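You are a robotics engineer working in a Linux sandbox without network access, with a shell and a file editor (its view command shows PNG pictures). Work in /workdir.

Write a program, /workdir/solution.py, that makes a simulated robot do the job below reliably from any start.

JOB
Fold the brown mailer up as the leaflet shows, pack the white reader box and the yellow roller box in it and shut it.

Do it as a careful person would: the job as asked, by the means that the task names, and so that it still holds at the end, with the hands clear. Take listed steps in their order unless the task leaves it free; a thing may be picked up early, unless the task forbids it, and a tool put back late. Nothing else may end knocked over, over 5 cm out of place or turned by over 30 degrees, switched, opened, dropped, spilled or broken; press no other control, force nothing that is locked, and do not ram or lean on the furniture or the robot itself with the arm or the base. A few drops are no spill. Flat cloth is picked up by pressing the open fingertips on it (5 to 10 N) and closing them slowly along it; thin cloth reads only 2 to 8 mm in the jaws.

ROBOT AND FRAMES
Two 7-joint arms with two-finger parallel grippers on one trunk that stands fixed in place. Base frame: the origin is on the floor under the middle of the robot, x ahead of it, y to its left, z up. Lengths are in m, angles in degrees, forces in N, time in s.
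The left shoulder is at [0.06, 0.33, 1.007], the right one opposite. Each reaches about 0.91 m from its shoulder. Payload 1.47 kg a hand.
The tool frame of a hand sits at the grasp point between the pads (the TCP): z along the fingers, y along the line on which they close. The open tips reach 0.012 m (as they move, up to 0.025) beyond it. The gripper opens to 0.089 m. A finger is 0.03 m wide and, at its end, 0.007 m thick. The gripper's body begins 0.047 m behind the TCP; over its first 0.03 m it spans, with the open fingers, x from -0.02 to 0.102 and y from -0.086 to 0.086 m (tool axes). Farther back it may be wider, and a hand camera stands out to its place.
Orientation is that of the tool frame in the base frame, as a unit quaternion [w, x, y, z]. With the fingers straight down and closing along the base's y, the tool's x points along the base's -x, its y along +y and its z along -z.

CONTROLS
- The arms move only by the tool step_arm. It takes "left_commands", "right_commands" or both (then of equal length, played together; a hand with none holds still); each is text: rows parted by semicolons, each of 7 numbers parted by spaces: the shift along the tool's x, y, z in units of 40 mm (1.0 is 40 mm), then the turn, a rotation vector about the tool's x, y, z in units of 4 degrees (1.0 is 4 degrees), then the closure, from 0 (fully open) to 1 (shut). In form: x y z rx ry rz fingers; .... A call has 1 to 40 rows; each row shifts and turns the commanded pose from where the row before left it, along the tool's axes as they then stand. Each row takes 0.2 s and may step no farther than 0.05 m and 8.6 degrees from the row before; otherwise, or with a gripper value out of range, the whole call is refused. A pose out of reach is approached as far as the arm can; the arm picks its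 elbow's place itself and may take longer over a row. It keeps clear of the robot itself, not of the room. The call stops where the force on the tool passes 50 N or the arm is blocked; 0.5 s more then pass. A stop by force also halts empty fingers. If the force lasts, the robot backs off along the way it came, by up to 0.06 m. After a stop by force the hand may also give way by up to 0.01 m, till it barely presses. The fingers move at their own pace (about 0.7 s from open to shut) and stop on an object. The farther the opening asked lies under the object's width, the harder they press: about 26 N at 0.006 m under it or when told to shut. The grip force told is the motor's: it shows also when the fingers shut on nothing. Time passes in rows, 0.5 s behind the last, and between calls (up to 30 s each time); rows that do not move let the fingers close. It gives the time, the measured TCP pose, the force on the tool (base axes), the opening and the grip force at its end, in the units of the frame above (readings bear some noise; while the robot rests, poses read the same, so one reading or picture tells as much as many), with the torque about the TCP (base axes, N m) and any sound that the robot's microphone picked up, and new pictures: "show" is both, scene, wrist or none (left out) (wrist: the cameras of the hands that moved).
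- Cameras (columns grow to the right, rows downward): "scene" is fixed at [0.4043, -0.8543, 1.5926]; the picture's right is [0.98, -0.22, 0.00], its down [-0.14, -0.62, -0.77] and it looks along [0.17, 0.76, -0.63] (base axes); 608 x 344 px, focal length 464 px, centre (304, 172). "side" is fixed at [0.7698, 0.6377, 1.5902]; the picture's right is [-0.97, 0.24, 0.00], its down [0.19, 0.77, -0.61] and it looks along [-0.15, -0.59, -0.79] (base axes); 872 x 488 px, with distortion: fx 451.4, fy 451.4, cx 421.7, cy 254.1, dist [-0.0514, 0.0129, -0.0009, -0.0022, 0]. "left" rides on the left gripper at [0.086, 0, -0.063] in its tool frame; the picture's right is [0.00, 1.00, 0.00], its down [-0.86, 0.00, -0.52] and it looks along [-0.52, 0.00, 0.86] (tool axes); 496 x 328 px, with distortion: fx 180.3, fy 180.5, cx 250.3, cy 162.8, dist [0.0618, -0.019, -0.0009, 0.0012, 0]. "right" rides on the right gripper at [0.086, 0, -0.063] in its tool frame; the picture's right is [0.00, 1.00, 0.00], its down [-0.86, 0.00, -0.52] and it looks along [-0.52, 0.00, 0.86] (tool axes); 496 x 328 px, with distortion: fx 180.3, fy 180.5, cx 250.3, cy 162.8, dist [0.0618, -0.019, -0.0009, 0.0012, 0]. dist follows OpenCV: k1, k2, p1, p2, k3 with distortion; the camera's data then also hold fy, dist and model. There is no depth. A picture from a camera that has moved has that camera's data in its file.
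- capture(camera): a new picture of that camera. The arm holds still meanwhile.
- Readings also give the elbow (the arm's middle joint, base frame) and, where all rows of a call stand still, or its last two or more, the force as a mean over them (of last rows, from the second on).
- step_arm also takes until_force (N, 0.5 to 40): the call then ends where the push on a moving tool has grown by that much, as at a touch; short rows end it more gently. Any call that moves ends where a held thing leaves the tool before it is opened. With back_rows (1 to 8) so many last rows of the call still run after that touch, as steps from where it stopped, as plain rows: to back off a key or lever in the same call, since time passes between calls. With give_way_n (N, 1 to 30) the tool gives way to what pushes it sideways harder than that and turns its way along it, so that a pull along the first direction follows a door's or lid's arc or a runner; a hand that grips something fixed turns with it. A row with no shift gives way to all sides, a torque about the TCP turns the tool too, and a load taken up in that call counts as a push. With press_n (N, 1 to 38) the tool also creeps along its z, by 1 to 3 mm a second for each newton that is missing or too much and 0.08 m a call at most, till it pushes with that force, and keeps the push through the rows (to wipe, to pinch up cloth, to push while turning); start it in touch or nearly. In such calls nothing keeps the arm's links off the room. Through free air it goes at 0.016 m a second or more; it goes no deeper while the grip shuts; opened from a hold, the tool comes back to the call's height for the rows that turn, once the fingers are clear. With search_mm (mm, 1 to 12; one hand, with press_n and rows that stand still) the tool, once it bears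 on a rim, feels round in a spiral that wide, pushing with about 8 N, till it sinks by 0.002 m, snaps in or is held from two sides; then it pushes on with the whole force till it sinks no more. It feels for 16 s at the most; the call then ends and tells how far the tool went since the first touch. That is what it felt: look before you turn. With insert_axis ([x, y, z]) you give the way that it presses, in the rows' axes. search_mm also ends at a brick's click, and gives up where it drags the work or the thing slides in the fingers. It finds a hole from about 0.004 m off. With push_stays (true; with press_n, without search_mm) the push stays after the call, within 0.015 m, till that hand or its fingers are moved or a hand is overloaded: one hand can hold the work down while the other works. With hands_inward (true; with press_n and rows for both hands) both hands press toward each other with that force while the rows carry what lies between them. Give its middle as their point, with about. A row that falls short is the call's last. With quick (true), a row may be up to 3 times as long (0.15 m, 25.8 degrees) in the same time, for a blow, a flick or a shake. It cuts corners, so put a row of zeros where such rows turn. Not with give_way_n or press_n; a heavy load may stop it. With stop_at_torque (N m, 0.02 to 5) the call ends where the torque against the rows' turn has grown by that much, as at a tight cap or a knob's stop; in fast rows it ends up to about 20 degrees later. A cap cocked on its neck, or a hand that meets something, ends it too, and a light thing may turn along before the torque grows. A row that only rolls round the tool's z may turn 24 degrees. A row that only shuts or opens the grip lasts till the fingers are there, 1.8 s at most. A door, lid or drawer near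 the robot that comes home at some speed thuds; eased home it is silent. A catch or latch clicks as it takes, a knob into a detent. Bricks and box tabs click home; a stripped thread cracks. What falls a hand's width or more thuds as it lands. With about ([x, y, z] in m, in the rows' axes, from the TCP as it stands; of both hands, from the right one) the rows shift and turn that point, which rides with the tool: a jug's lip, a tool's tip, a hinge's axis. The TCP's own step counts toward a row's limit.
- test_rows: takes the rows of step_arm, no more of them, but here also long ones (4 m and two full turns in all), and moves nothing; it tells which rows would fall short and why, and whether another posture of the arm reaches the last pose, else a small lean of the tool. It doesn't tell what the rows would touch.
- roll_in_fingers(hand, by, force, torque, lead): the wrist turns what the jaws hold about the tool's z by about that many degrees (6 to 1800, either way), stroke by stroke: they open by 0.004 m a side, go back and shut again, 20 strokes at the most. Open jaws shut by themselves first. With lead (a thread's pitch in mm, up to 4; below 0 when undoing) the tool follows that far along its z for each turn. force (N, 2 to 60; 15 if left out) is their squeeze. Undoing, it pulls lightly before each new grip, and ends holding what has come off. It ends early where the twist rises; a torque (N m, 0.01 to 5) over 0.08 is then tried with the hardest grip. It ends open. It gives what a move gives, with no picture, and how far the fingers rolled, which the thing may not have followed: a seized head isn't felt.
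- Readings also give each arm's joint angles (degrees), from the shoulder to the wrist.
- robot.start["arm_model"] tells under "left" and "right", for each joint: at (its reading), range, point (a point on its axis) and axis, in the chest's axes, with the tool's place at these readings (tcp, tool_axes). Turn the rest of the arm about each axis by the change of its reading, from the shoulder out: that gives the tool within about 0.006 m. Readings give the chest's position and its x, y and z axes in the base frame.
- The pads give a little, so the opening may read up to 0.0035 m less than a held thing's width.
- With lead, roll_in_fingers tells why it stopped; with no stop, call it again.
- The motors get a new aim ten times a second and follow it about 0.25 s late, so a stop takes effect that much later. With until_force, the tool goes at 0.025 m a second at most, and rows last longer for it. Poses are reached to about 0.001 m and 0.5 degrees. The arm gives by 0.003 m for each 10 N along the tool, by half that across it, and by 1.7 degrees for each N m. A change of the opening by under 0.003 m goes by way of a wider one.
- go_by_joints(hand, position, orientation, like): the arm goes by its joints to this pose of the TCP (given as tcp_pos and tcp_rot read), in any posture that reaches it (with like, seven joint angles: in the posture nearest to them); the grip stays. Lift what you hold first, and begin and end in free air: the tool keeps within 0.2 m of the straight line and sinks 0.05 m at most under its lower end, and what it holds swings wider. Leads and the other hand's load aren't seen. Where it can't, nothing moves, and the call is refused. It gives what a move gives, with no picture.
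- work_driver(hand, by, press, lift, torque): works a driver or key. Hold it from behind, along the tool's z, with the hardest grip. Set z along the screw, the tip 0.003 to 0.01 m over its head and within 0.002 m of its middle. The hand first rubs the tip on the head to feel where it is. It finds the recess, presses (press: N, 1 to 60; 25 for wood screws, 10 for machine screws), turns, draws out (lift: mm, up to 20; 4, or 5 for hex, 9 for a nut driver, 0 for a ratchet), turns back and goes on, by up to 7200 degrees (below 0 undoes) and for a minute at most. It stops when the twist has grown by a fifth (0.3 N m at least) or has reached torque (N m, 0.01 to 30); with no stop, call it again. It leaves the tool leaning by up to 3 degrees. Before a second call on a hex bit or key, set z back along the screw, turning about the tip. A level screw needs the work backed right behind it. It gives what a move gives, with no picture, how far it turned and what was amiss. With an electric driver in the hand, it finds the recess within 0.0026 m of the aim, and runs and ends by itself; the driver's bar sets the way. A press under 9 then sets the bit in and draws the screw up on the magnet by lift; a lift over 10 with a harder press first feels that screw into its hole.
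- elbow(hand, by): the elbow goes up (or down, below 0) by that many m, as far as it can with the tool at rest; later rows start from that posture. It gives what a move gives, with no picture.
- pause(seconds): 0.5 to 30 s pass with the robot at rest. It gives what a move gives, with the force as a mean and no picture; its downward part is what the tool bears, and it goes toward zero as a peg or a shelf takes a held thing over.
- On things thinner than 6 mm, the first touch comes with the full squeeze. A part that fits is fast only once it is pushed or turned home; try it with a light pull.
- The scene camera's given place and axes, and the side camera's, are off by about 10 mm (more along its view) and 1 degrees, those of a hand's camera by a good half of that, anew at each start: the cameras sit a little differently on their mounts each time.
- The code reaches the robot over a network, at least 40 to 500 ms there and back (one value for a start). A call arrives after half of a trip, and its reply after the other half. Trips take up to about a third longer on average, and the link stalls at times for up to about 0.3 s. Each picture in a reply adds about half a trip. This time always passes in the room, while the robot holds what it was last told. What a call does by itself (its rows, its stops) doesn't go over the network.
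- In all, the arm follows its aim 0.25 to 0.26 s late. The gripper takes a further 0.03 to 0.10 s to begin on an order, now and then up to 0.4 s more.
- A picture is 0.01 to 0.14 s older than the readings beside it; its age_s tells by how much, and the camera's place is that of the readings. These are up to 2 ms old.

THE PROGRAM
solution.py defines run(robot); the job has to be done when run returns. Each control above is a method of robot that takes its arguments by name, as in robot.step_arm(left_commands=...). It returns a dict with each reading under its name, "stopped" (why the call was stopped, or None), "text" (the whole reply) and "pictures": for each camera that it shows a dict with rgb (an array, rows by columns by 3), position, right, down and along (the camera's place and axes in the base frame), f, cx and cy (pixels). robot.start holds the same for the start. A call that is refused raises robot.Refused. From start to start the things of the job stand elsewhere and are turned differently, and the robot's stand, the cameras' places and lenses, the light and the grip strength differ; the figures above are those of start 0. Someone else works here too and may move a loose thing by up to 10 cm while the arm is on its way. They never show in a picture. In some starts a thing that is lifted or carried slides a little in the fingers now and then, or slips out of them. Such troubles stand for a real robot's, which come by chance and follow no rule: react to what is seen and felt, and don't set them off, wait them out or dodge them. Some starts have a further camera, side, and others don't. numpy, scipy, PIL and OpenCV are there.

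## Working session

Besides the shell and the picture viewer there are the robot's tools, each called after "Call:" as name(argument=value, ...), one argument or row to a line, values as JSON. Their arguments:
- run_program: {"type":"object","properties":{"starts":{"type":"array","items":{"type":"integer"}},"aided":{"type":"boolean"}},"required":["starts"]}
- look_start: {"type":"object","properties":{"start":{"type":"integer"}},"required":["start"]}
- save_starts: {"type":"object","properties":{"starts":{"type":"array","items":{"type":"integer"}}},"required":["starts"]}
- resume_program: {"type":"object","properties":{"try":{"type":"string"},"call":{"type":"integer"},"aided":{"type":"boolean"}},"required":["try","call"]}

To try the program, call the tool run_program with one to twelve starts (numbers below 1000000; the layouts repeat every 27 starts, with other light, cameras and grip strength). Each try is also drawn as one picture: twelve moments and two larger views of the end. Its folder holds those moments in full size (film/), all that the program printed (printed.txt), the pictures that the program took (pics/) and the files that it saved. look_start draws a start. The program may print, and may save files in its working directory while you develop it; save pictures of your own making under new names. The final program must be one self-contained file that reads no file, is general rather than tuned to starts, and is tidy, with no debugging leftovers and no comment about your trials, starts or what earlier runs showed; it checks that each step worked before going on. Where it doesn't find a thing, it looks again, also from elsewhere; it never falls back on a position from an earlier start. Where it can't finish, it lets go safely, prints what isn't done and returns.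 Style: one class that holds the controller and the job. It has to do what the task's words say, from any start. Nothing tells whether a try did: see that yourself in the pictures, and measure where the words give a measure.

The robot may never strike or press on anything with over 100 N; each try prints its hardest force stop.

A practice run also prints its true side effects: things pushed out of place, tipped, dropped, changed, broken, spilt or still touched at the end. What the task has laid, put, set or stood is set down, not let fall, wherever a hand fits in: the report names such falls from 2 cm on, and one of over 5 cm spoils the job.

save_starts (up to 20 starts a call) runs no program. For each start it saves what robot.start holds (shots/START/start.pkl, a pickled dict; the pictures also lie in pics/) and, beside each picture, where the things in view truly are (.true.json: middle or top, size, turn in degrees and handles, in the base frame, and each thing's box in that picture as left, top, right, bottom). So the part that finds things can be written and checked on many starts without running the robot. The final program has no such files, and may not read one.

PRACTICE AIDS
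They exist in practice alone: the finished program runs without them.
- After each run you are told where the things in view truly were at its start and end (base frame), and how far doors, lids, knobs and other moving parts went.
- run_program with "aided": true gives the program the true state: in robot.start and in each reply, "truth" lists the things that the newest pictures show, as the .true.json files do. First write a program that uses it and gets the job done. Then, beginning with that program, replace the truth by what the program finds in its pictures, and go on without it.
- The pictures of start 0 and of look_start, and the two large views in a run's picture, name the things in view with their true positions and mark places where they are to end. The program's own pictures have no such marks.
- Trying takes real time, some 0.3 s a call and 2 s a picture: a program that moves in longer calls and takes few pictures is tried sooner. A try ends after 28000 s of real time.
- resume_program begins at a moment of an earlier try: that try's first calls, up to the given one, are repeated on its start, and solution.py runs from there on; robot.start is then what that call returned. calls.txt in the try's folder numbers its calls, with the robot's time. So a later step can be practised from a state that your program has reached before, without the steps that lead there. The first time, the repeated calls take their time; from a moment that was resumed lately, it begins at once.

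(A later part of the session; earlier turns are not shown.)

```bash
cd /workdir; cat dev.py; cat solution.py
```

```text
import numpy as np, os, sys, time
from scipy.spatial.transform import Rotation as Rot
np.set_printoptions(suppress=True,precision=1,linewidth=200)
DOWN=np.diag([-1.,1,-1])
def Rz(a): return Rot.from_euler('z',a,degrees=True).as_matrix()
def Ry(a): return Rot.from_euler('y',a,degrees=True).as_matrix()
def Rx(a): return Rot.from_euler('x',a,degrees=True).as_matrix()
def tipz(g):
    w=0.0889*(1-g)/2
    y=w-0.0090
    return np.sqrt(0.055**2-y*y)-0.04204+0.012
def ori(cam,lean=0,to=0):
    """fingers down, camera side towards azimuth cam (mailer frame), hand leaning towards azimuth 'to'"""
    return Rz(to)@Ry(lean)@Rz(-to)@Rz(cam-180)@DOWN
from kin import Arm
class C:
    def __init__(s,robot):
        s.r=robot; s.last=robot.start; s.g={h:(1. if s.last[h+'_opening']<0.003 else max(0,1-s.last[h+'_opening']/0.0889)) for h in('left','right')}
        s.cmd={h:s.pose(h) for h in s.g}; s.lost={h:True for h in s.g}; s.T={}; s.upd(s.last)
        import pickle; st=robot.start if 'arm_model' in robot.start else pickle.load(open('/workdir/shots/0/start.pkl','rb'))
        s.arm={h:Arm(st['arm_model'][h],np.array(st['chest position'])) for h in s.g}
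    def upd(s,rep):
        t=rep.get('truth')
        if t is None: return []
        if isinstance(t,dict): t=t['things']
        for x in t: s.T[x['name']]=x
        return t
    def frame(s,c=None,yaw=None):
        m=s.T.get('brown mailer')
        if c is None: c=m['centre'];yaw=m['yaw']
        s.O=np.array([c[0],c[1],0.74]); s.M=Rz(yaw)
    def see(s,*cams,tag=''):
        out={}
        for c in cams:
            for x in s.upd(s.r.capture(camera=c)):
                if 'now' in x: out[x['name'][13:]]=x['now']
                if x['name']=='brown mailer': out['M']=(x['centre'],x['yaw'],x['tilt'])
        if out: print('SEE',tag,{k:v for k,v in out.items() if k=='M' or abs(v)>0.5})
    def pose(s,h):
        q=s.last[h+'_tcp_rot']
        return np.array(s.last[h+'_tcp_pos']),Rot.from_quat([q[1],q[2],q[3],q[0]]).as_matrix()
    def tip(s,h,off=(0,0,0)):
        p,R=s.pose(h); g=1-s.last[h+'_opening']/0.0889
        return s.M.T@(p+R@(np.array(off)/1000+[0,0,tipz(g)])-s.O)*1000
    def W(s,p,R,g,off=(0,0,0)):
        """waypoint: point (tip centre + off, mm, tool axes) at p (mm, mailer frame)"""
        Rw=s.M@R
        return (s.O+s.M@np.array(p,float)/1000-Rw@(np.array(off)/1000+[0,0,tipz(g)]),Rw,g)
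    def play(s,left=None,right=None,step=0.04,ang=8.5,tag='',**kw):
        paths={h:w for h,w in(('left',left),('right',right)) if w}
        n=max(len(w) for w in paths.values())
        rows={h:[] for h in paths}; cur={h:(*s.cmd[h],s.g[h]) for h in paths}
        for i in range(n):
            tg={h:w[min(i,len(w)-1)] for h,w in paths.items()}
            rv={h:Rot.from_matrix(cur[h][1].T@tg[h][1]).as_rotvec() for h in paths}
            k=int(max(max(1,np.ceil(np.linalg.norm(tg[h][0]-cur[h][0])/step-1e-6),np.ceil(np.degrees(np.linalg.norm(rv[h]))/(23.5 if np.linalg.norm(rv[h][:2])<1e-5 else ang)-1e-6)) for h in paths))
            for h in paths:
                Rc=cur[h][1]
                for j in range(k):
                    d=Rc.T@(tg[h][0]-cur[h][0])/k/0.04
                    rows[h].append(' '.join('%.5f'%x for x in [*d,*(np.degrees(rv[h])/k/4),tg[h][2]]))
                    Rc=Rc@Rot.from_rotvec(rv[h]/k).as_matrix()
                cur[h]=tg[h]
        N=len(next(iter(rows.values())))
        for a in range(0,N,40):
            s.last=s.r.step_arm(**{h+'_commands':';'.join(r[a:a+40]) for h,r in rows.items()},**kw)
            if s.last['stopped']: break
        if 'held thing left' in (s.last['stopped'] or ''):
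            print('   (left the tool: again)')
            for h in s.g: s.cmd[h]=s.pose(h) if h in paths else s.cmd[h]
            return s.play(left,right,step,ang,tag,**kw)
        if s.last['stopped'] and 'until_force' not in kw: print('STOP',s.last['stopped']); s.see('side'); raise SystemExit
        for h in paths:
            s.g[h]=cur[h][2]; p,R=s.pose(h)
            e=np.linalg.norm(p-cur[h][0])*1000; ea=np.degrees(Rot.from_matrix(R.T@cur[h][1]).magnitude())
            bad=bool(s.last['stopped']) or 'press_n' in kw or 'out of reach' in s.last['text']
            free=np.linalg.norm(s.last[h+'_force'])<2
            if bad: s.cmd[h]=(p,R); s.lost[h]=True
            elif s.lost[h] and free: s.cmd[h]=(p,R); s.lost[h]=False
            else: s.cmd[h]=cur[h][:2]
            if s.verbose: print(tag,h[0],'tip',s.tip(h),'err',s.M.T@(p-cur[h][0])*1000,'%.1f'%ea,'F',s.M.T@s.last[h+'_force'],'op %.1f'%(s.last[h+'_opening']*1000),'t',s.last['clock'],(s.last['stopped'] or '')[:60])
        for l in s.last['text'].split('\n'):
            if 'reach' in l or 'sound' in l or 'heard' in l or 'click' in l or ('stopped' in l and 'as much as was asked' not in l): print('   !!',l[:200])
    track=True; verbose=True
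    def joints(s,h,w,like=None):
        if like is None:
            q,e=s.arm[h].natural(w[0],w[1]); like=[float(x) for x in np.degrees(q)]; print('like',np.degrees(q),e)
        q=Rot.from_matrix(w[1]).as_quat()
        s.last=s.r.go_by_joints(hand=h,position=[float(x) for x in w[0]],orientation=[float(q[3]),*map(float,q[:3])],like=like)
        s.cmd[h]=s.pose(h); print('joints',h,s.last[h+'_joint angles'],s.tip(h),s.last['clock'])

    def here(s,h,d=(0,0,0)):
        return (s.cmd[h][0]+s.M@np.array(d,float)/1000,s.cmd[h][1],s.g[h])
    def axis(s,h,d):
        return [float(x) for x in s.cmd[h][1].T@s.M@np.array(d,float)]
    def ang(s,*names):
        T={x['name']:x for x in s.upd(s.last)}; return [T.get('brown mailer '+n,{}).get('now') for n in names]
    def F(s,h): return s.M.T@s.last[h+'_force']

    def locate(s,*cams):
        """mailer frame from the true pivots"""
        PV={'back wall':(0,56.6),'front wall':(0,-56.5),'left outer wall':(-98.3,0),'right outer wall':(98.3,0)}
        T={}
        for c in cams or ('side',):
            for x in s.upd(s.r.capture(camera=c)): T[x['name']]=x
        m=T.get('brown mailer')
        if m is None: print('NO MAILER') if hasattr(s.r,'work_driver') else 0; return
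        ys=[]
        for n,x in T.items():
            k=n[13:]
            if k in('left outer wall','right outer wall','left wall top','right wall top','left inner wall','right inner wall'):
                d=(np.array(x['pivot'])-m['centre'])[:2]*(1 if k[0]=='r' else -1); ys.append(d*np.linalg.norm(d))
        yaw=m['yaw']
        if ys:
            d=np.sum(ys,0); y=np.degrees(np.arctan2(d[1],d[0])); yaw+=np.clip((y-yaw+180)%360-180,-.5,.5)
        s.frame(m['centre'],yaw); print('LOC',m['centre'],'%.1f'%yaw,m['tilt'],{n[13:]:x['now'] for n,x in T.items() if abs(x.get('now',0))>.5},'t',s.last['clock'])
    def hold(s,h,p,R,g,f=25,up=4,other=None,want=(0,0)):
        """p = tip centre on the card; lands the lowest corner"""
        w=44.5*(1-g)+4.6; z=2.5+15*abs(R[2,0])+w*abs(R[2,1])
        s.play(**{h:[s.W([p[0],p[1],z+up],R,g)]},**(other or {}))
        out=s.M.T@(s.cmd[h][0]-s.arm[h].P[0]); out=out[:2]/np.linalg.norm(out[:2])
        d=np.r_[-.25*f*out-.5*np.array(want),0]
        s.play(**{h:[s.here(h,d*k) for k in(0,0,0,.3,.6,1,1,1)]},press_n=f,push_stays=True,insert_axis=s.axis(h,[0,0,-1]))
        print('hold',h,s.tip(h),s.F(h))
        for k in range(2):
            e=s.F(h)[:2]-want
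            if np.linalg.norm(e)<5: break
            d=[*(e*.45),0]
            s.play(**{h:[s.here(h,d)]*3},press_n=f,push_stays=True,insert_axis=s.axis(h,[0,0,-1]))
            print(' trim',np.array(d),s.tip(h),s.F(h))
def look(d,cam):
    """hand along d (tip->wrist), camera side nearest to cam"""
    z=-np.array(d,float); z/=np.linalg.norm(z); x=np.array(cam,float); x-=z*(x@z); x/=np.linalg.norm(x)
    return np.column_stack([x,np.cross(z,x),z])
def sind(a): return np.sin(np.radians(a))
def cosd(a): return np.cos(np.radians(a))
CORN=np.array([[x,y,-h] for x in(-15,15) for y,h in((4.6,0),(-4.6,0),(11.5,7.5),(-11.5,7.5))])
def touch(p,n,R):
    """tip centre such that the closed fingers just reach the plane through p, pushing along n"""
    n=np.array(n,float); n/=np.linalg.norm(n)
    return np.array(p,float)-n*(CORN@R.T@n).max()
def mir(s,p): return np.array([s*p[0],*p[1:]],float)
def mirR(s,R): return R if s>0 else np.diag([-1.,1,1])@R@np.diag([1.,-1,1])
def slerp(A,B,k): return A@Rot.from_rotvec(k*Rot.from_matrix(A.T@B).as_rotvec()).as_matrix()
HAND={1:'right',-1:'left'}
import sys; sys.path.insert(0,'/workdir')
from steps import *
def run(robot):
    c=C(robot); c.verbose=False; c.frame([.4657,.059],-89.3); s=-1; h='left'; V=-30
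    nm=[h+x for x in(' outer wall',' wall top',' inner wall',' front ear',' back ear')]+['front wall','back wall']
    def log(t): print(t,'tip',c.tip(h),'op %.1f'%(c.last[h+'_opening']*1000),'F',c.F(h),c.F('right'),c.ang(*nm), [l for l in c.last['text'].split('\n') if 'ound' in l])
    R=mirR(s,ori(-90)); W=lambda p,g:c.W(mir(s,p),R,g); c.g['left']=.7
    for v in(-72,-66,-62):
        c.play(left=[W([90,V,30],.5),W([90,V,85],.5),W([60,-90,85],1),W([60,-90,40],1),W([60,-80,40],1),W([60,v,40],1)]); log(v)
        c.play(left=[W([60,-90,40],1),W([60,-90,85],1),W([82,V,85],.35),W([80,V,30],.5),W([86,V,30],.68),W([91,V,30],.8),W([95,V,30],.9),W([95,V,30],.9)]); log('pinch')
        c.play(left=[W([95,V,30],.95)]*2); log('hard')
        c.play(left=[W([90,V,30],.6)]*2); log('open'); c.see('side')
    print(c.last['text'][:1500])
```

```bash
cd /workdir; cat steps.py
```

```text
from dev import *
def settle(c,h,z,off):
    for k in range(3):
        e=z-c.tip(h,off)[2]
        if abs(e)<.25: break
        c.play(**{h:[c.here(h,[0,0,e])]})
def flip(c,A=65,N=10):
    W=c.W; off=(15,0,0); RL=ori(90,15,90); RR=ori(90,1,90); U=30
    c.hold('left',(-15,92),RL,0,f=30,other=dict(right=[W([U,-122,1.2],RR,1,off)]),want=(0,3))
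    settle(c,'right',.4,off)
    c.play(right=[c.here('right')]*7,press_n=N,insert_axis=c.axis('right',[0,1,0]))
    t=c.tip('right',off);print('edge',t,c.F('right'),c.F('left'))
    r=min(56.5-t[1],175)
    P=lambda a,r:[U,56.5-r*cosd(a)-1.3*sind(a),1.2+r*sind(a)-1.3*cosd(a)]
    pre=lambda a:np.interp(a,[0,10,35,45,65],[0.5,1.5,2.5,5,20])
    c.play(right=[W(P(a,r-pre(a)),RR,1,off) for a in np.arange(2,A+1,3)])
    print('flip',c.tip('right',off),c.F('right'),c.F('left'),c.ang('front wall','back wall'))
    c.play(right=[W(P(a,r-20),RR,1,off) for a in (55,45)]+[W(P(35,r+5),RR,1,off),W(P(28,r+30),RR,1,off)])
    c.play(left=[c.here('left',[0,0,30]),W([-15,24,50],RL,0)])
    c.play(left=[W([-15,24,z],RL,0) for z in range(40,12,-4)])
def front(c,N=12):
    W=c.W; off=(15,0,0); RL=ori(90,20,90); RR=ori(90,1,90); U=35
    c.hold('left',(-15,24),RL,0,f=30,other=dict(right=[W([U,-128,15],RR,1,off)]),want=(0,3))
    c.locate('side')
    c.play(right=[W([U,-122,1.2],RR,1,off)]); settle(c,'right',.4,off)
    c.play(right=[c.here('right')]*7,press_n=N,insert_axis=c.axis('right',[0,1,0]))
    t=c.tip('right',off);print('edge',t,c.F('right'))
    P=lambda a,r,u=U:[u,-56.5-r*cosd(a)-1.3*sind(a),1.2+r*sind(a)-1.3*cosd(a)]
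    r=min(-56.5-t[1],61)-2; c.play(right=[c.here('right')]) if 0 else 0
    c.play(right=[W(P(a,r),RR,1,off) for a in range(4,57,4)])
    print('lift',c.F('right'),c.ang('front wall'))
    R2=ori(90,35,-90); U=70
    c.play(right=[W(P(56,70),RR,1,off),W(P(30,82,50),ori(90,15,-90),1,off),W([U,-130,20],R2,1,off)]+[W(P(a,52,U),R2,1,off) for a in range(20,151,10)])
    print('over',np.array(P(150,52,U)),c.tip('right',off),c.F('right'),c.ang('front wall','left front ear'))
    c.play(right=[W(P(a,54,U),R2,1,off) for a in range(135,70,-15)]+[W([U,-80,90],R2,1,off)])
    print('free',c.ang('front wall','left front ear','back wall'))
def arcpt(a,r,u): return np.array([u,56.5+r*cosd(a)+1.3*sind(a),1.2+r*sind(a)-1.3*cosd(a)])

def back(c,A=146):
    W=c.W; RL=ori(180,5,180)
    R0=look([.77,0,.64],[-1,0,0]); R1=look([.88,.15,.45],[-.3,0,1])
    T=lambda a,r,u,R:W(touch(arcpt(a,r,u),[0,-sind(a),cosd(a)],R),R,1)
    c.play(left=[c.here('left',[0,0,25]),W([-60,0,90],ori(120),.2),W([-205,0,70],RL,.2)],right=[W([140,-80,110],ori(90,15,-45),1),W([230,60,110],ori(140,20,0),1),W([150,228,90],R0,1)])
    c.hold('left',(-205,0),RL,.2,f=25,other=dict(right=[W([115,228,50],R0,1),W([100,228,34],R0,1),W([76,228,33],R0,1)]))
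    print('under',c.F('right'),c.ang('back wall','lid'))
    c.play(right=[T(a,r,66,slerp(R0,R1,k)) for a,r,k in((25,182,.3),(35,182,.7),(45,182,1),(55,182,1),(65,182,1))])
    print('65',c.F('right'),c.ang('back wall','lid','tuck flap','right lid wing','left outer wall')); c.see('side','scene')
    c.play(right=[T(a,r,60,R1) for a,r in((75,182),(85,180),(95,170),(105,158),(115,146),(125,135),(133,130),(140,130),(A,130),(A+4,130))])
    print('over',c.F('right'),c.ang('back wall','lid','tuck flap','right lid wing','left outer wall','right back ear','front wall')); c.see('side','scene')
    c.play(right=[T(a,r,60,R1) for a,r in((135,130),(120,140),(105,155),(90,165),(75,170),(65,170))]+[W([190,130,170],R1,1)])
    print('free',c.ang('back wall','lid','tuck flap','right lid wing','right back ear','front wall'))
def ear(c,s,k,E=150):
    """s side, k=+1 back, -1 front"""
    h=HAND[s]; W=lambda p,R:c.W(mir(s,p),mirR(s,R),1); names=[h+(' back' if k>0 else ' front')+' ear','back wall' if k>0 else 'front wall']
    z=24 if k>0 else 20
    def P(e,r,R,lean):
        n=np.array([-sind(e),-k*cosd(e),0]); p=np.array([95+r*cosd(e),k*(56.5+z*np.tan(np.radians(lean))-r*sind(e)),z])
        return touch(p-1.3*n,n,R)
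    if k>0: RR=lambda e:ori(np.interp(e,[0,120],[0,-25]),np.interp(e,[0,45,135],[30,30,15]),np.interp(e,[0,60,150],[0,0,-70])); r=lambda e:np.interp(e,[0,60,100],[52,45,38])
    else: RR=lambda e:ori(0,12,0); r=lambda e:np.interp(e,[0,60,100],[46,42,38])
    ln=lambda e:np.interp(e,[0,90,150],[0,8,20])
    p0=P(0,r(0),RR(0),15)+[0,k*12,0]
    c.play(**{h:[W(p0+[60,0,90],RR(0)),W(p0+[25,0,45],RR(0)),W(p0,RR(0))]+[W(P(e,r(e),RR(e),ln(e)),RR(e)) for e in range(0,91,15)]})
    print('ear90',c.F(h),c.ang(*names,h+' lid wing','lid'))
    c.play(**{h:[W(P(e,r(e),RR(e),ln(e)),RR(e)) for e in (105,120,135,E)]})
    print('earover',c.F(h),c.ang(*names,h+' lid wing','lid')); c.see('side','scene')
    back=[P(e,r(e),RR(e),ln(e)) for e in (130,110,90,70)]
    c.play(**{h:[W(p,RR(e)) for p,e in zip(back,(130,110,90,70))]+[W(back[-1]+[45,-k*5,70],RR(70))]})
    print('earfree',c.ang(*names))
def begin(c):
    c.joints('left',c.W([-15,92,120],ori(90,15,90),0)); c.joints('right',c.W([30,-130,120],ori(90),1))
def backstop(c,s,other=None):
    """hand of side s on the base, behind the front wall"""
    h=HAND[s]; R=mirR(s,ori(0,10,0))
    c.play(**{h:[c.here(h,[0,0,30]),c.W(mir(s,[150,-20,95]),R,1),c.W(mir(s,[50,-30,85]),R,1),c.W(mir(s,[50,-36,30]),R,1)]},**(other or {}))
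    c.hold(h,(s*50,-41),R,1,f=20)
def ear(c,s,k,E=152):
    """s side, k=+1 back, -1 front"""
    h=HAND[s]; W=lambda p,R:c.W(mir(s,p),mirR(s,R),1); names=[h+(' back' if k>0 else ' front')+' ear','back wall' if k>0 else 'front wall']
    z=24 if k>0 else 16
    def P(e,r,R,lean):
        n=np.array([-sind(e),-k*cosd(e),0]); p=np.array([95+r*cosd(e),k*(56.5+z*np.tan(np.radians(lean))-r*sind(e)),z])
        return touch(p-1.3*n,n,R)
    if k>0: RR=lambda e:ori(np.interp(e,[0,120],[0,-25]),np.interp(e,[0,45,135],[30,30,15]),np.interp(e,[0,60,150],[0,0,-70])); r=lambda e:np.interp(e,[0,60,100],[52,45,38])
    else: RR=lambda e:ori(0,12,0); r=lambda e:np.interp(e,[0,60,100],[46,40,36])
    ln=(lambda e:np.interp(e,[0,90,150],[0,8,20])) if k>0 else (lambda e:15)
    p0=P(0,r(0),RR(0),15)+[0,k*(12 if k>0 else 22),0]
    c.play(**{h:[W(p0+[60,0,90],RR(0)),W(p0+[25,0,45],RR(0)),W(p0,RR(0))]+[W(P(e,r(e),RR(e),ln(e)),RR(e)) for e in range(0,91,15)]})
    print('ear90',c.F(h),c.ang(*names,h+' lid wing','lid'))
    c.play(**{h:[W(P(e,r(e),RR(e),ln(e)),RR(e)) for e in (105,120,135,E)]})
    print('earover',c.F(h),c.ang(*names,h+' lid wing','lid')); c.see('side','scene')
    back=[P(e,r(e),RR(e),ln(e)) for e in (130,110,90,70)]
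    c.play(**{h:[W(p,RR(e)) for p,e in zip(back,(130,110,90,70))]+[W(back[-1]+[45,-k*5,70],RR(70))]})
    print('earfree',c.ang(*names))
def d2(a): return np.array([cosd(a),sind(a)])
def chain(t1,t23,r):
    f=t1+t23
    return np.array([98.3,1.2])+61*d2(t1)+6.9*d2(t1+t23/2)+r*d2(f)+1.25*d2(f-90)
def side(c,s,V=-8,N=10):
    h=HAND[s]; R=mirR(s,ori(-90,1,180)); nm=[h+x for x in(' outer wall',' wall top',' inner wall',' front ear',' back ear')]+['front wall','back wall']
    def A(q,w,R=R,d=4.6): return c.W(mir(s,[q[0],V,q[1]]),R,1-w/88.9,(0,s*(w/2+d),0))
    def log(t): print(t,'tip',c.tip(h),'op %.1f'%(c.last[h+'_opening']*1000),'F',c.F(h),c.ang(*nm))
    off=(0,s*4.6,0)
    c.joints(h,A((232,110),0)); c.see(h,'side')
    c.play(**{h:[A((230,30),0),A((230,1.2),0)]}); settle(c,h,.4,off)
    c.play(**{h:[c.here(h)]*7},press_n=N,insert_axis=c.axis(h,[-s,0,0])); log('edge')
    pre=lambda a:np.interp(a,[0,10,35,60,90],[1,2,2.5,3,7.5])
    c.play(**{h:[A(chain(0,a,58.3-pre(a))+[0,.4],0) for a in range(3,61,3)]}); log('60')
    c.play(**{h:[A(chain(0,60+2*i,58.3-pre(60+2*i)),69*i/15) for i in range(1,16)]}); log('90'); c.see(h,'side')
    for rng in((6,46),(48,89)):
        c.play(**{h:[A(chain(t,90+t/9,50),69) for t in range(*rng,5)]}); log('up'); c.see(h,'side')
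    def P3(t23,r,b):
        q=chain(90,t23,r); return A(q,b-q[0],d=0)
    c.play(**{h:[A(chain(90,100,47),w,d=0) for w in(69,64,58,58)]}); log('B')
    c.play(**{h:[P3(t,r,100) for t,r in((110,44),(120,42),(130,39),(140,36))]}); log('140'); c.see(h,'side')
    c.play(**{h:[P3(t,r,100) for t,r in((150,33),(160,31),(170,29),(180,28))]}); log('180'); c.see(h,'side')
    c.play(**{h:[c.W(mir(s,[95,V,34]),R,1)]*3}); log('pinch'); c.see(h,'side','scene')
    c.play(**{h:[c.W(mir(s,[95,V,34]),R,.6)]*3+[c.W(mir(s,[95,V,110]),R,.6)]}); log('free'); c.see(h,'side','scene')
def lifts(c,s,V=-8,N=6):
    h=HAND[s]; R=mirR(s,ori(-90,1,180)); nm=[h+x for x in(' outer wall',' wall top',' inner wall')]
    def A(q,d=4.6): return c.W(mir(s,[q[0],V,q[1]]),R,1,(0,s*d,0))
    def log(t): print(t,'tip',c.tip(h),'F',c.F(h),c.ang(*nm))
    off=(0,s*4.6,0)
    c.joints(h,A((232,110))); c.see(h,'side')
    c.play(**{h:[A((230,30)),A((229,1.2))]}); settle(c,h,.4,off)
    c.play(**{h:[c.here(h)]*7},press_n=N,insert_axis=c.axis(h,[-s,0,0])); log('edge')
    r=s*c.tip(h,off)[0]-98.3
    P=lambda a,r:np.array([98.3,1.2])+r*d2(a)+.9*d2(a-90)
    c.play(**{h:[A(P(a,r-np.interp(a,[0,6,12],[1.5,3,3.5]))) for a in range(2,21,2)]}); log('20')
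    c.play(**{h:[A(P(a,r-3.5)) for a in range(23,48,3)]}); log('47')
    c.play(**{h:[A(P(a,r-3.5)) for a in (40,33,26)]+[A(P(22,r+8)),A((238,45))]}); log('free')
def pinch_ears(c,s):
    h=HAND[s]; R=mirR(s,ori(-90,12,-90)); nm=[h+' front ear',h+' back ear','front wall','back wall','lid']
    W=lambda u,z,g:c.W(mir(s,[u,2,z]),R,g)
    def log(t): print(t,'tip',c.tip(h),'op %.1f'%(c.last[h+'_opening']*1000),'F',c.F(h),c.ang(*nm))
    c.play(**{h:[c.here(h,[0,0,30]),c.here(h,[0,-10,100]),c.here(h,[s*70,-40,120])]}); c.joints(h,c.W(mir(s,[125,-60,125]),R,1)); c.play(**{h:[W(99,110,1)]}); c.see(h)
    c.play(**{h:[W(99,90,.6),W(99,24,.6),W(98,24,.8),W(96,24,.9),W(95,24,1),W(95,24,1)]}); log('pinched')
    for z in(18,12,7): c.play(**{h:[W(95,z+3,1),W(95,z,1)]}); log(z)
def roll(c,s,V=-8):
    h=HAND[s]; R=mirR(s,ori(-90,12,-90)); nm=[h+x for x in(' outer wall',' wall top',' inner wall',' front ear',' back ear')]+['front wall','back wall']
    def A(q,w,d=4.6): return c.W(mir(s,[q[0],V,q[1]]),R,1-w/88.9,(0,s*(w/2+d),0))
    def log(t): print(t,'tip',c.tip(h),'op %.1f'%(c.last[h+'_opening']*1000),'F',c.F(h),c.ang(*nm))
    P=lambda a,r:np.array([98.3,1.2])+r*d2(a)+1.2*d2(a-90)
    c.play(**{h:[A((230,45),0,11.5),A((226,20),0,11.5)]+[A(P(a,125)-[0,16],0,11.5) for a in range(17,91,6)]}); log('up')
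    def Q(t,r):
        t2=min(t,100); f=90+t
        return np.array([98.3,62.2])+6.9*d2(90+t2)+r*d2(f)+1.25*d2(f-90)
    c.play(**{h:[A(Q(t,45),0,11.5) for t in range(0,41,8)]}); log(40); c.see(h,'side')
    c.play(**{h:[A(Q(45+4.5*i,44),6.5*i) for i in range(1,11)]}); log(90); c.see(h,'side')
    def P3(t,r):
        q=Q(t,r); return A(q,100-q[0],0)
    c.play(**{h:[P3(t,r) for t,r in((95,45),(100,44),(110,42),(120,40))]}); log(120)
    c.play(**{h:[P3(t,r) for t,r in((130,38),(140,36),(150,33))]}); log(150); c.see(h,'side')
    c.play(**{h:[P3(t,r) for t,r in((160,32),(170,32),(180,32))]}); log(180); c.see(h,'side')
    c.play(**{h:[c.W(mir(s,[95,V,30]),R,.95)]*3}); log('pinch'); c.see(h,'side','scene')
    c.play(**{h:[c.W(mir(s,[95,V,30]),R,.7)]*3}); log('open')
def strip(t1,t2,r):
    """point on the outer face, r from the top hinge"""
    return np.array([98.3,1.2])+61*d2(t1)+r*d2(t1+t2)+1.25*d2(t1+t2-90)
def side(c,s,V=-30,N=6,part=(1,2,3)):
    h=HAND[s]; R=mirR(s,ori(-90,.5,180)); nm=[h+x for x in(' outer wall',' wall top',' inner wall',' front ear',' back ear')]+['front wall','back wall']
    def A(q,w=0,d=4.6): return c.W(mir(s,[q[0],V,q[1]]),R,1-w/88.9,(0,s*(w/2+d),0))
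    def log(t): print(t,'tip',c.tip(h),'op %.1f'%(c.last[h+'_opening']*1000),'F',c.F(h),c.ang(*nm))
    off=(0,s*4.6,0)
    if 1 in part:
        R0=mirR(s,ori(180,1,180)); off=(15,0,0); B=lambda q:c.W(mir(s,[q[0],-5,q[1]]),R0,1,off)
        c.joints(h,B((230,110))); c.see(h,'side')
        c.play(**{h:[B((229,30)),B((229,1.2))]}); settle(c,h,.4,off)
        c.play(**{h:[c.here(h)]*7},press_n=N,insert_axis=c.axis(h,[-s,0,0])); log('edge')
        r=s*c.tip(h,off)[0]-159.3
        P=lambda a,r:np.array([159.3,1.2])+r*d2(a)+.8*d2(a-90)
        for rng in((2,21,2),(23,42,3),(44,60,3)):
            c.play(**{h:[B(P(a,r-np.interp(a,[0,30,60],[3,3,2.5]))) for a in range(*rng)]}); log(rng)
        c.play(**{h:[B(P(a,r-2)) for a in (50,42,34)]+[B(P(30,r+10)),B((232,60)),A((233,60),0,11.5),A((231,12),0,11.5)]}); log('free')
    if 2 in part:
        c.play(**{h:[A(strip(0,a,67)-[0,15],0,11.5) for a in range(24,91,6)]}); log('90')
        c.play(**{h:[A(strip(0,92,50),6.5*i,11.5) for i in range(0,11)]}); log('opened'); c.see(h,'side')
        for rng in((5,46,5),(50,86,5)):
            c.play(**{h:[A(strip(t,93+t/12,50),65,np.interp(t,[15,45],[11.5,4.6]))  for t in range(*rng)]}); log(rng)
        c.see(h,'side')
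    if 3 in part:
        def P3(t,r):
            f=90+t; q=np.array([91.4,62.2])+r*d2(f)+1.25*d2(f-90); return A(q,100-q[0],0)
        c.play(**{h:[P3(t,r) for t,r in((100,43),(110,42),(120,40))]}); log(120)
        c.play(**{h:[P3(t,r) for t,r in((130,38),(140,36),(150,33))]}); log(150); c.see(h,'side')
        c.play(**{h:[P3(t,r) for t,r in((160,32),(170,32),(180,32))]}); log(180); c.see(h,'side')
        c.play(**{h:[c.W(mir(s,[95,V,30]),R,.95)]*3}); log('pinch'); c.see(h,'side','scene')
        c.play(**{h:[c.W(mir(s,[95,V,30]),R,.7)]*3}); log('open')
def turn(c,w,p,axis,a):
    """waypoint w turned about the axis through p (mailer frame, mm)"""
    Q=c.M@Rot.from_rotvec(np.radians(a)*np.array(axis,float)).as_matrix()@c.M.T; P=c.O+c.M@np.array(p,float)/1000
    return (P+Q@(w[0]-P),Q@w[1],w[2])
def pinch_ears(c,s):
    h=HAND[s]; R=mirR(s,ori(-90,12,-90)); nm=[h+' front ear',h+' back ear','front wall','back wall','lid']
    W=lambda u,z,g:c.W(mir(s,[u,2,z]),R,g)
    def log(t): print(t,'tip',c.tip(h),'op %.1f'%(c.last[h+'_opening']*1000),'F',c.F(h),c.ang(*nm))
    c.play(**{h:[c.here(h,[0,0,30]),c.here(h,[0,-10,100]),c.here(h,[s*70,-40,120])]}); c.joints(h,c.W(mir(s,[125,-60,125]),R,1)); c.play(**{h:[W(99,110,1)]}); c.see(h)
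    c.play(**{h:[W(99,90,.6),W(99,25,.6),W(98,25,.8),W(96,25,.9),W(95,25,1),W(95,25,1)]}); log('pinched')
    for k in range(2):
        c.play(**{h:[c.here(h)]*8},press_n=32,insert_axis=c.axis(h,[0,0,-1]),push_stays=True); log('down')
    c.play(**{h:[c.here(h,[0,0,0])]*2}); log('rest')
def side(c,s,V=-30,T=10):
    h=HAND[s]; o=HAND[-s]; nm=[h+x for x in(' outer wall',' wall top',' inner wall',' front ear',' back ear')]+['front wall','back wall']
    def A(q,w=0,d=4.6,lean=0,hh=0): return c.W(mir(s,[q[0],V,q[1]]),mirR(s,ori(-90,lean,0)),1-w/88.9,(0,s*(w/2+d),-hh))
    def log(t): print(t,'tip',c.tip(h),'op %.1f'%(c.last[h+'_opening']*1000),'F',c.F(h),c.F(o),c.ang(*nm))
    w0=c.here(o); tilt=lambda a:turn(c,w0,[-s*98.3,0,0],[0,-s,0],a)
    def edge(a,t): return np.array([-98.3,1.2])+196.6*d2(a)+128*d2(a+t)
    def E(p,lean=35,az=180):
        q=p+d2(-lean)*(15*abs(cosd(az))+11.5*abs(sind(az)))
        return c.W(mir(s,[q[0],V,q[1]]),mirR(s,ori(az,lean,0)),1,(0,0,-22))
    c.joints(h,E(np.array([245,120]))); c.see(h,'side')
    c.play(**{o:[tilt(a) for a in np.linspace(1,T,10)]}); log('tilted'); c.see('side','scene')
    c.play(**{h:[E(edge(T,0)+[20,10]),E(edge(T,0)+[12,-3]),E(edge(T,0)+[0,0])]}); log('under')
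    ks=np.linspace(.1,1,10)
    c.play(**{h:[E(edge(T*(1-k),40*k)) for k in ks],o:[tilt(T*(1-k)) for k in ks]}); log('flat')
    c.play(**{o:[c.here(o)]*4},press_n=20,insert_axis=c.axis(o,[0,0,-1]),push_stays=True); log('pressed')
    c.play(**{h:[E(edge(0,t),np.interp(t,[40,80],[35,0]),np.interp(t,[60,90],[180,270])) for t in np.arange(42.5,91,2.5)]}); log('up'); c.see(h,'side')
    c.play(**{h:[A(strip(90,t,47),0,11.5,0,7.5) for t in range(5,46,5)]}); log(45); c.see(h,'side')
    c.play(**{h:[A(strip(90,45+4.5*i,46),6.2*i,6) for i in range(1,11)]}); log(90); c.see(h,'side')
    def P3(t,r):
        f=90+t; q=np.array([91.4,62.2])+r*d2(f)+1.25*d2(f-90); return A(q,100-q[0],0)
    c.play(**{h:[P3(t,r) for t,r in((100,43),(110,42),(120,40))]}); log(120)
    c.play(**{h:[P3(t,r) for t,r in((130,38),(140,36),(150,33))]}); log(150); c.see(h,'side')
    c.play(**{h:[P3(t,r) for t,r in((160,32),(170,32),(180,32))]}); log(180); c.see(h,'side')
    R=mirR(s,ori(-90))
    c.play(**{h:[c.W(mir(s,[95,V,30]),R,.95)]*3}); log('pinch'); c.see(h,'side','scene')
    c.play(**{h:[c.W(mir(s,[95,V,30]),R,.7)]*3}); log('open')
```

```bash
cd /workdir; ls runs; ls runs/028_start25 runs/028_start25/pics | tail -50; cat runs/028_start25/printed.txt; cat mock.py m.py m2.py kin.py util.py mont.py
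```

```text
003_start0
004_start0
005_start25
006_start25
007_start0
008_start0
009_start0
010_start0
011_start0
012_start0
013_start0
014_start25
015_start25
016_start0
017_start25
018_start25
019_start25
020_start25
021_start25
022_start25
023_start25
024_start25
025_start25
026_start25
027_start25
028_start25
029_start25
runs/028_start25:
calls.txt
film
film.png
pics
printed.txt
solution.py

runs/028_start25/pics:
104_right.json
104_right.png
112_left.json
112_left.png
113_side.json
113_side.png
115_side.json
115_side.png
116_scene.json
116_scene.png
122_left.json
122_left.png
123_side.json
123_side.png
125_left.json
125_left.png
126_side.json
126_side.png
128_left.json
128_left.png
129_side.json
129_side.png
134_left.json
134_left.png
135_side.json
135_side.png
137_left.json
137_left.png
138_side.json
138_side.png
140_left.json
140_left.png
141_side.json
141_side.png
142_scene.json
142_scene.png
like [  40.3   -7.5    0.   142.   -12.9   37.  -130.1] 6.852599263887005e-08
joints right [42.8, -7.6, -2.6, 142.1, -13.5, 37.0, -129.6] [125.5 -59.5 125.1] 147.6
SEE  {'M': ([0.462, 0.056, 0.741], -90.0, 0), 'right front ear': 78.1, 'right back ear': 81.7, 'left back ear': 78.8, 'left front ear': 78.3, 'lid': 6.6}
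pinched tip [94.9  1.4 25.2] op 3.0 F [ 0.5  0.5 -0.7] [86.2, 86.6, 69.0, 66.3, None]
down tip [91.9  0.9  5.9] op 2.7 F [  5.1 -12.5  30.8] [90.1, 90.1, 79.2, 88.3, None]
down tip [91.8  1.1  5.8] op 2.7 F [  6.  -12.   32.5] [90.1, 90.2, 79.2, 88.4, None]
rest tip [91.8  1.2  5.8] op 2.7 F [  5.5 -12.   30.6] [90.1, 90.2, 79.2, 88.4, None]
like [ -14.7   -0.6   -0.   141.2   41.3   57.2 -133.1] 4.1904197212059366e-08
joints left [9.8, -0.8, -24.6, 141.4, 41.1, 57.1, -133.0] [-244.8  -31.    93.6] 162.8
SEE  {'M': ([0.465, 0.059, 0.742], -90.0, 0), 'right front ear': 90.2, 'right back ear': 90.2, 'front wall': 79.3, 'back wall': 88.4, 'lid': 6.2}
tilted tip [-244.9  -30.2   93.8] op 0.0 F [-0.9 -0.6 -0.2] [ 3.8 -8.6 29.4] [None, -0.1, 0.1, None, None, 79.3, 88.4]
SEE  {'M': ([0.465, 0.057, 0.758], -90.0, 10), 'right front ear': 90.0, 'right back ear': 90.2, 'right outer wall': 9.8, 'front wall': 79.3, 'back wall': 88.4, 'lid': 6.2}
under tip [-221.4  -29.3   31.1] op 0.0 F [-0.8  0.3 -0.3] [ 2.1 -9.  29.2] [2.3, 0.9, 0.8, None, None, 79.3, 88.4]
flat tip [-196.2  -30.5   57. ] op 0.0 F [-0.3  0.6 -1.4] [  6.  -10.2  30.9] [25.2, 14.6, 13.0, 78.1, None, 79.3, 88.3]
pressed tip [-196.1  -30.    56.9] op 0.0 F [ 0.1 -0.1 -0.6] [ 0.7 -6.  19.8] [27.1, 13.2, 12.2, 78.1, None, 79.2, 88.3]
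up tip [-108.8  -30.3  106.9] op 0.0 F [-0.2 -0.6 -0.3] [ 0.3 -4.7 19.7] [89.1, 5.2, 4.5, 89.3, None, 79.2, None]
SEE  {'M': ([0.466, 0.059, 0.742], -90.0, 0), 'right front ear': 90.3, 'right back ear': 90.3, 'right outer wall': 0.7, 'left inner wall': 4.5, 'left wall top': 5.2, 'left front ear': 89.3, 'left outer wall': 89.0, 'front wall': 79.2}
45 tip [-78.1 -30.3  88.3] op 0.0 F [-2.8 -0.5  2.1] [ 0.3 -5.6 19.5] [90.4, 38.6, 13.0, 90.9, 90.1, None, None]
SEE  {'M': ([0.466, 0.059, 0.742], -90.0, 0), 'right front ear': 90.2, 'right back ear': 90.3, 'left inner wall': 13.0, 'right outer wall': 0.8, 'left wall top': 38.6, 'left front ear': 91.2, 'left outer wall': 90.4, 'left back ear': 90.1}
90 tip [-89.3 -29.8  63.9] op 61.8 F [1.  0.9 3.2] [-0.8 -5.1 19.1] [87.0, 74.8, 21.0, 90.4, 89.2, 79.2, None]
SEE  {'M': ([0.466, 0.059, 0.741], -90.0, 0), 'right front ear': 90.2, 'right back ear': 90.2, 'left wall top': 75.3, 'left inner wall': 21.0, 'left front ear': 90.6, 'left outer wall': 86.9, 'left back ear': 89.2, 'front wall': 79.2}
   (left the tool: again)
120 tip [-80.  -29.3  46.3] op 45.0 F [-5.5 -0.6  6.1] [ 0.1 -4.5 20.9] [90.4, 69.5, 47.9, 96.3, 90.1, 79.2, None]
150 tip [-88.6 -28.5  37.7] op 28.3 F [-5.5 -2.1  8. ] [ 1.8 -6.5 20.9] [90.4, 64.3, 80.2, 93.9, 90.0, 79.3, None]
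SEE  {'M': ([0.466, 0.059, 0.741], -90.0, 0), 'left front ear': 93.9, 'right front ear': 90.2, 'left wall top': 63.9, 'right back ear': 90.2, 'left inner wall': 80.8, 'left outer wall': 90.4, 'left back ear': 90.0, 'front wall': 79.3}
180 tip [-94.8 -28.4  35.5] op 16.0 F [-3.8 -0.8 10.4] [ 1.1 -4.3 18.5] [90.0, 60.1, 106.3, 91.0, 89.6, 79.5, None]
SEE  {'M': ([0.466, 0.059, 0.741], -90.0, 0), 'left front ear': 89.7, 'right front ear': 90.2, 'left wall top': 58.6, 'right back ear': 90.2, 'left inner wall': 109.8, 'left outer wall': 89.6, 'left back ear': 89.5, 'front wall': 79.7}
pinch tip [-97.5 -28.4  34.5] op 10.0 F [-8.4 -0.7 10.6] [ 2.1 -5.8 20.9] [90.4, 58.2, 120.5, 90.1, 90.0, 80.4, None]
SEE  {'M': ([0.466, 0.059, 0.741], -89.0, 0), 'left front ear': 90.0, 'right front ear': 90.2, 'left wall top': 58.5, 'right back ear': 90.2, 'left inner wall': 120.6, 'left outer wall': 90.4, 'left back ear': 90.0, 'front wall': 80.7}
open tip [-94.9 -29.9  30.2] op 26.2 F [0.9 1.4 0.6] [ 1.5 -3.9 20.1] [89.0, 55.8, 103.9, 89.3, 89.4, 80.8, None]
"""kinematic stand-in for the robot: reports hand-hand / hand-table clearance, reach and joint limits per call"""
import numpy as np, pickle, sys, traceback
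from scipy.spatial.transform import Rotation as Rot
from scipy.spatial import cKDTree
from kin import Arm
def boxpts(x,y,z,d=7):
    g=[np.linspace(a,b,max(2,int(np.ceil((b-a)/d))+1)) for a,b in(x,y,z)]
    P=np.stack(np.meshgrid(*g,indexing='ij'),-1); m=np.zeros(P.shape[:3],bool)
    m[[0,-1]]=1;m[:,[0,-1]]=1;m[:,:,[0,-1]]=1
    return P[m]
BODY=np.vstack([boxpts((-29,29),(-52,52),(-80,-45)),boxpts((-37,37),(-50,50),(-150,-80)),boxpts((-58,-33),(-18,18),(-112,-77)),
  boxpts((72,108),(-14,14),(-95,-60)),boxpts((37,58),(-5,5),(-122,-103)),boxpts((58,80),(-5,5),(-107,-88))])
def tipz(g):
    y=0.0889*(1-g)/2-0.0090
    return np.sqrt(0.055**2-y*y)-0.04204+0.012
def hand(g):
    w=44.45*(1-g); t=tipz(g)*1000; P=[BODY]
    for s in(1,-1):
        for B in (boxpts((-15,15),(w,w+4.6),(t-7.5,t),4),boxpts((-15,15),(w,w+11.5),(t-41,t-7.5),5),boxpts((-11,11),(w+4,w+22),(t-52,t-41)),boxpts((-9,9),(w+10,53+.77*w),(t-66-.2*w,t-52-.2*w))):
            P.append(B*[1,s,1])
    return np.vstack(P)/1000
def seg(a,b,r): n=int(np.linalg.norm(b-a)/.012)+2; return np.c_[np.linspace(a,b,n),np.full(n,r)]
def links(arm,q):
    p,R,P,A=arm.fk(q); z=R[:,2]
    A=A.copy(); A[4]*=-np.sign(A[4]@(P[3]-P[5])); side=P[5]+A[5]*.075*arm.sg
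    return np.vstack([seg(p-.16*z,p-.25*z,.039),seg(p-.245*z,P[5],.041),seg(P[5],side,.040),seg(side,side-A[4]*.08,.032),seg(side-A[4]*.08,P[5]-A[4]*.18,.038),seg(P[5]-A[4]*.17,P[5]-A[4]*.34,.047),seg(P[5]-A[4]*.34,P[3],.055),seg(P[3],P[0],.06)])
class Refused(Exception): pass
class Mock:
    Refused=Refused
    def __init__(s,start=25,verbose=True):
        s.start=pickle.load(open(f'/workdir/shots/{start}/start.pkl','rb')); st=s.start; s.verbose=verbose
        s.arm={h:Arm(st['arm_model'][h],np.array(st['chest position'])) for h in('left','right')}
        for h,a in s.arm.items(): a.sg=-1 if h=='right' else 1
        s.q={h:np.radians(st[h+'_joint angles']) for h in s.arm}; s.g={h:0. for h in s.arm}; s.t=0; s.n=0
        s.cmd={h:s.arm[h].fk(s.q[h])[:2] for h in s.arm}; s.log=[]; s.obst=None
    def reply(s):
        r=dict(stopped=None,text='',clock=round(s.t,1),pictures={})
        for h in s.arm:
            p,R=s.cmd[h]; q=Rot.from_matrix(R).as_quat()
            r.update({h+'_tcp_pos':list(p),h+'_tcp_rot':[q[3],*q[:3]],h+'_force':[0,0,0],h+'_moment':[0,0,0],h+'_opening':.0889*(1-s.g[h]),h+'_grip_force':0,h+'_joint angles':list(np.round(np.degrees(s.q[h]),1))})
        return r
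    def clear(s):
        H={h:hand(s.g[h])@s.cmd[h][1].T+s.cmd[h][0] for h in s.arm}; L={h:links(s.arm[h],s.q[h]) for h in s.arm}
        T={h:cKDTree(H[h]) for h in H}
        d=T['left'].query(H['right'],distance_upper_bound=.1)[0].min()
        dl=min((T[a].query(L[b][:,:3])[0]-L[b][:,3]).min() for a,b in(('left','right'),('right','left')))
        dl=min(dl,(np.linalg.norm(L['left'][:,None,:3]-L['right'][None,:,:3],axis=2)-L['left'][:,None,3]-L['right'][None,:,3]).min())
        n=len(BODY)
        return [min(d,.099)*1000,dl*1000]+[(min(H[h][:n,2].min(),(L[h][:,2]-L[h][:,3]).min())-.74)*1000 for h in H]+[(min(H[h][:,0].min(),(L[h][:30,0]-L[h][:30,3]).min()))*1000 for h in H]
    def note(s,what,cl,err):
        s.n+=1; cl=np.min(cl,0); st=[f for f in traceback.extract_stack() if f.filename.endswith(('steps.py','solution.py')) and f.name not in('move','play','run','hold','call')]
        where='%s:%d'%(st[-1].name,st[-1].lineno) if st else ''
        s.log.append((where,cl,err,{h:np.degrees(s.q[h]) for h in s.q}))
        if s.verbose: print('%3d %-16s t%5.0f hands %3.0f arms %4.0f bodyz %4.0f %4.0f minx %4.0f %4.0f'%(s.n,where,s.t,*cl),'IKERR %.0f'%(err*1000) if err>.001 else '',*[np.round(np.degrees(s.q[h])).astype(int) for h in what])
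    def step_arm(s,**kw):
        rows={h:np.array([[float(x) for x in r.split()] for r in kw[h+'_commands'].split(';')]) for h in s.arm if kw.get(h+'_commands')}
        n=len(next(iter(rows.values()))); cl=[]; err=0
        for i in range(n):
            for h,r in rows.items():
                p,R=s.cmd[h]; assert np.linalg.norm(r[i,:3])<=1.2501 and np.linalg.norm(r[i,3:6])*4<=(24.01 if abs(r[i,3:5]).max()<1e-4 else 8.601),r[i]
                s.cmd[h]=(p+R@r[i,:3]*.04,R@Rot.from_rotvec(np.radians(r[i,3:6]*4)).as_matrix()); s.g[h]=r[i,6]
                s.q[h],e=s.arm[h].ik(*s.cmd[h],s.q[h],pref=s.q[h][2]*.8,it=25); err=max(err,e)
            if i%2==1 or i==n-1: cl.append(s.clear())
        s.t+=.2*n+.9; s.note(rows,cl,err); return s.reply()
    def go_by_joints(s,hand,position,orientation,like):
        o=orientation; s.cmd[hand]=(np.array(position),Rot.from_quat([*o[1:],o[0]]).as_matrix())
        s.q[hand],e=s.arm[hand].ik(*s.cmd[hand],np.radians(like)); s.t+=4; s.note([hand],[s.clear()],e); return s.reply()
    def capture(s,camera): return s.reply()
    def pause(s,seconds): return s.reply()
import sys; sys.path.insert(0,'/workdir')
from mock import Mock
from steps import *
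r=Mock(); c=C(r); c.verbose=False; c.frame([.46,.057],-90)
import builtins,steps,dev
steps.print=dev.print=lambda *a,**k:None
for f in sys.argv[1:]: eval(f if '(' in f else f+'(c)')
import sys; sys.path.insert(0,'/workdir')
from mock import Mock
import numpy as np, dev, steps, solution
from dev import *
r=Mock()
steps.print=dev.print=lambda *a,**k:None
c=C(r); c.verbose=False; c.frame([.46,.057],-90); r.verbose=False
for f in sys.argv[1:]: eval(f)
r.verbose=True; r.start={**r.start,**r.reply()}
solution.run(r)
import numpy as np
from scipy.spatial.transform import Rotation as Rot
def axrot(a,t):
    K=np.array([[0,-a[2],a[1]],[a[2],0,-a[0]],[-a[1],a[0],0]])
    return np.eye(3)+np.sin(t)*K+(1-np.cos(t))*K@K
class Arm:
    def __init__(s,m,chest):
        s.at=np.radians(m['at']); s.rng=np.radians(m['range']); s.P=np.array(m['point'])+chest
        s.A=np.array(m['axis']); s.A/=np.linalg.norm(s.A,axis=1)[:,None]
        s.tcp=np.array(m['tcp'])+chest; s.R=Rot.from_matrix(np.array(m['tool_axes']).T).as_matrix()
    def fk(s,q):
        R=np.eye(3);t=np.zeros(3);P=[];A=[]
        for i in range(7):
            P.append(R@s.P[i]+t);A.append(R@s.A[i])
            Ri=axrot(s.A[i],q[i]-s.at[i]); t=t+R@(s.P[i]-Ri@s.P[i]); R=R@Ri
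        return R@s.tcp+t,R@s.R,np.array(P),np.array(A)
    def ik(s,p,R,q,pref=None,it=60):
        q=np.array(q,float)
        for k in range(it):
            p0,R0,P,A=s.fk(q)
            e=np.r_[p-p0,0.2*Rot.from_matrix(R@R0.T).as_rotvec()]
            J=np.vstack([np.cross(A,p0-P).T,0.2*A.T])
            Ji=J.T@np.linalg.inv(J@J.T+1e-4*np.eye(6))
            dq=Ji@e
            if pref is not None and k<it-12:
                g=np.zeros(7); g[2]=pref-q[2]; dq+=0.5*(np.eye(7)-Ji@J)@g
            m=np.abs(dq).max()
            q=np.clip(q+dq*min(1,0.4/max(m,1e-9)),s.rng[:,0],s.rng[:,1])
            if m<1e-4: break
        return q,np.linalg.norm(e)
    def natural(s,p,R,pref=0):
        sg=np.sign(s.A[0][2]); d=p-s.P[0]; a=np.arctan2(d[1],d[0]); best=None
        for j7 in (0,-2,2):
            q,e=s.ik(p,R,[sg*a,0.5,0,1.4,0,0.9,j7],pref)
            c=e*1000+abs(q[4])*.2+abs(q[6])*.05
            if best is None or c<best[0]: best=(c,q,e)
        return best[1],best[2]
import json,numpy as np,cv2
from PIL import Image
def load(f):
    p=json.load(open(f.replace('.png','.json')))
    for k in('position','right','down','along'):p[k]=np.array(p[k])
    p['rgb']=np.array(Image.open(f).convert('RGB'));return p
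def proj(p,X):
    X=np.asarray(X,float);d=X-p['position'];z=d@p['along'];x=d@p['right']/z;y=d@p['down']/z
    k1,k2,p1,p2,k3=p.get('dist',[0]*5);r=x*x+y*y;k=1+k1*r+k2*r*r+k3*r**3
    xd=x*k+2*p1*x*y+p2*(r+2*x*x);yd=y*k+p1*(r+2*y*y)+2*p2*x*y
    return np.stack([p['f']*xd+p['cx'],p.get('fy',p['f'])*yd+p['cy']],-1)
def rect(p,c,yaw,ur,vr,z,res=0.0005):
    a=np.radians(yaw);U=np.array([np.cos(a),np.sin(a),0]);V=np.array([-np.sin(a),np.cos(a),0])
    u,v=np.meshgrid(np.arange(ur[0],ur[1],res),np.arange(vr[1],vr[0],-res))
    X=np.array([c[0],c[1],z])+u[...,None]*U+v[...,None]*V
    m=proj(p,X).astype(np.float32)
    return cv2.remap(p['rgb'],m[...,0],m[...,1],cv2.INTER_CUBIC)
import sys
from PIL import Image, ImageDraw
# usage: mont.py out cols scale files...(file[:x0,y0,x1,y1][@rot])
out,cols,sc=sys.argv[1],int(sys.argv[2]),float(sys.argv[3])
ims=[]
for f in sys.argv[4:]:
    rot=0
    if '@' in f: f,rot=f.split('@'); rot=int(rot)
    box=None
    if ':' in f: f,b=f.split(':'); box=tuple(map(int,b.split(',')))
    im=Image.open(f).convert('RGB')
    if box: im=im.crop(box)
    if rot: im=im.rotate(rot,expand=True)
    im=im.resize((int(im.width*sc),int(im.height*sc)),Image.LANCZOS)
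    ImageDraw.Draw(im).text((3,3),f.split('/')[-1],fill='red')
    ims.append(im)
W=max(i.width for i in ims);H=max(i.height for i in ims)
M=Image.new('RGB',(W*cols,H*((len(ims)+cols-1)//cols)))
for k,i in enumerate(ims): M.paste(i,(k%cols*W,k//cols*H))
M.save(out)
```

View /workdir/start0/pics/000_side.png

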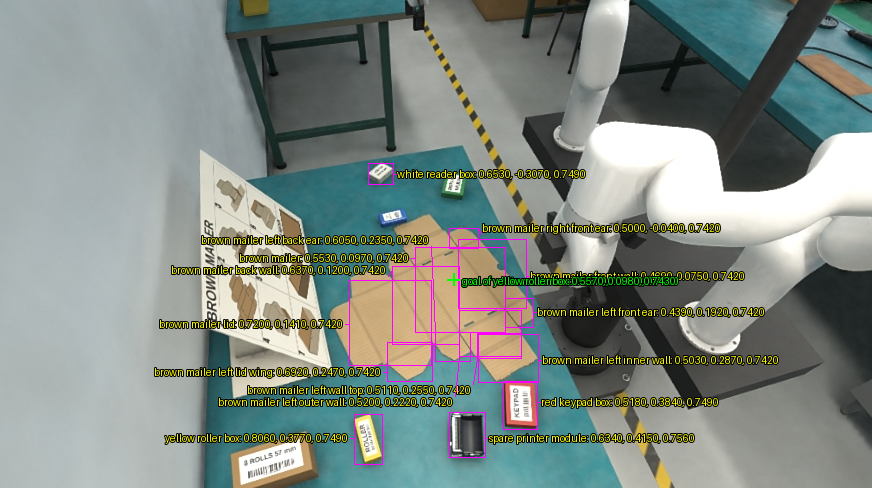

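```bash
cd /workdir; R=runs/028_start25/pics; python mont.py v/a.png 3 1.3 $R/113_side.png:300,150,700,420 $R/126_side.png:300,150,700,420 $R/138_side.png:300,150,700,420 $R/128_left.png $R/134_left.png $R/140_left.png
```

```text
(no output)
```

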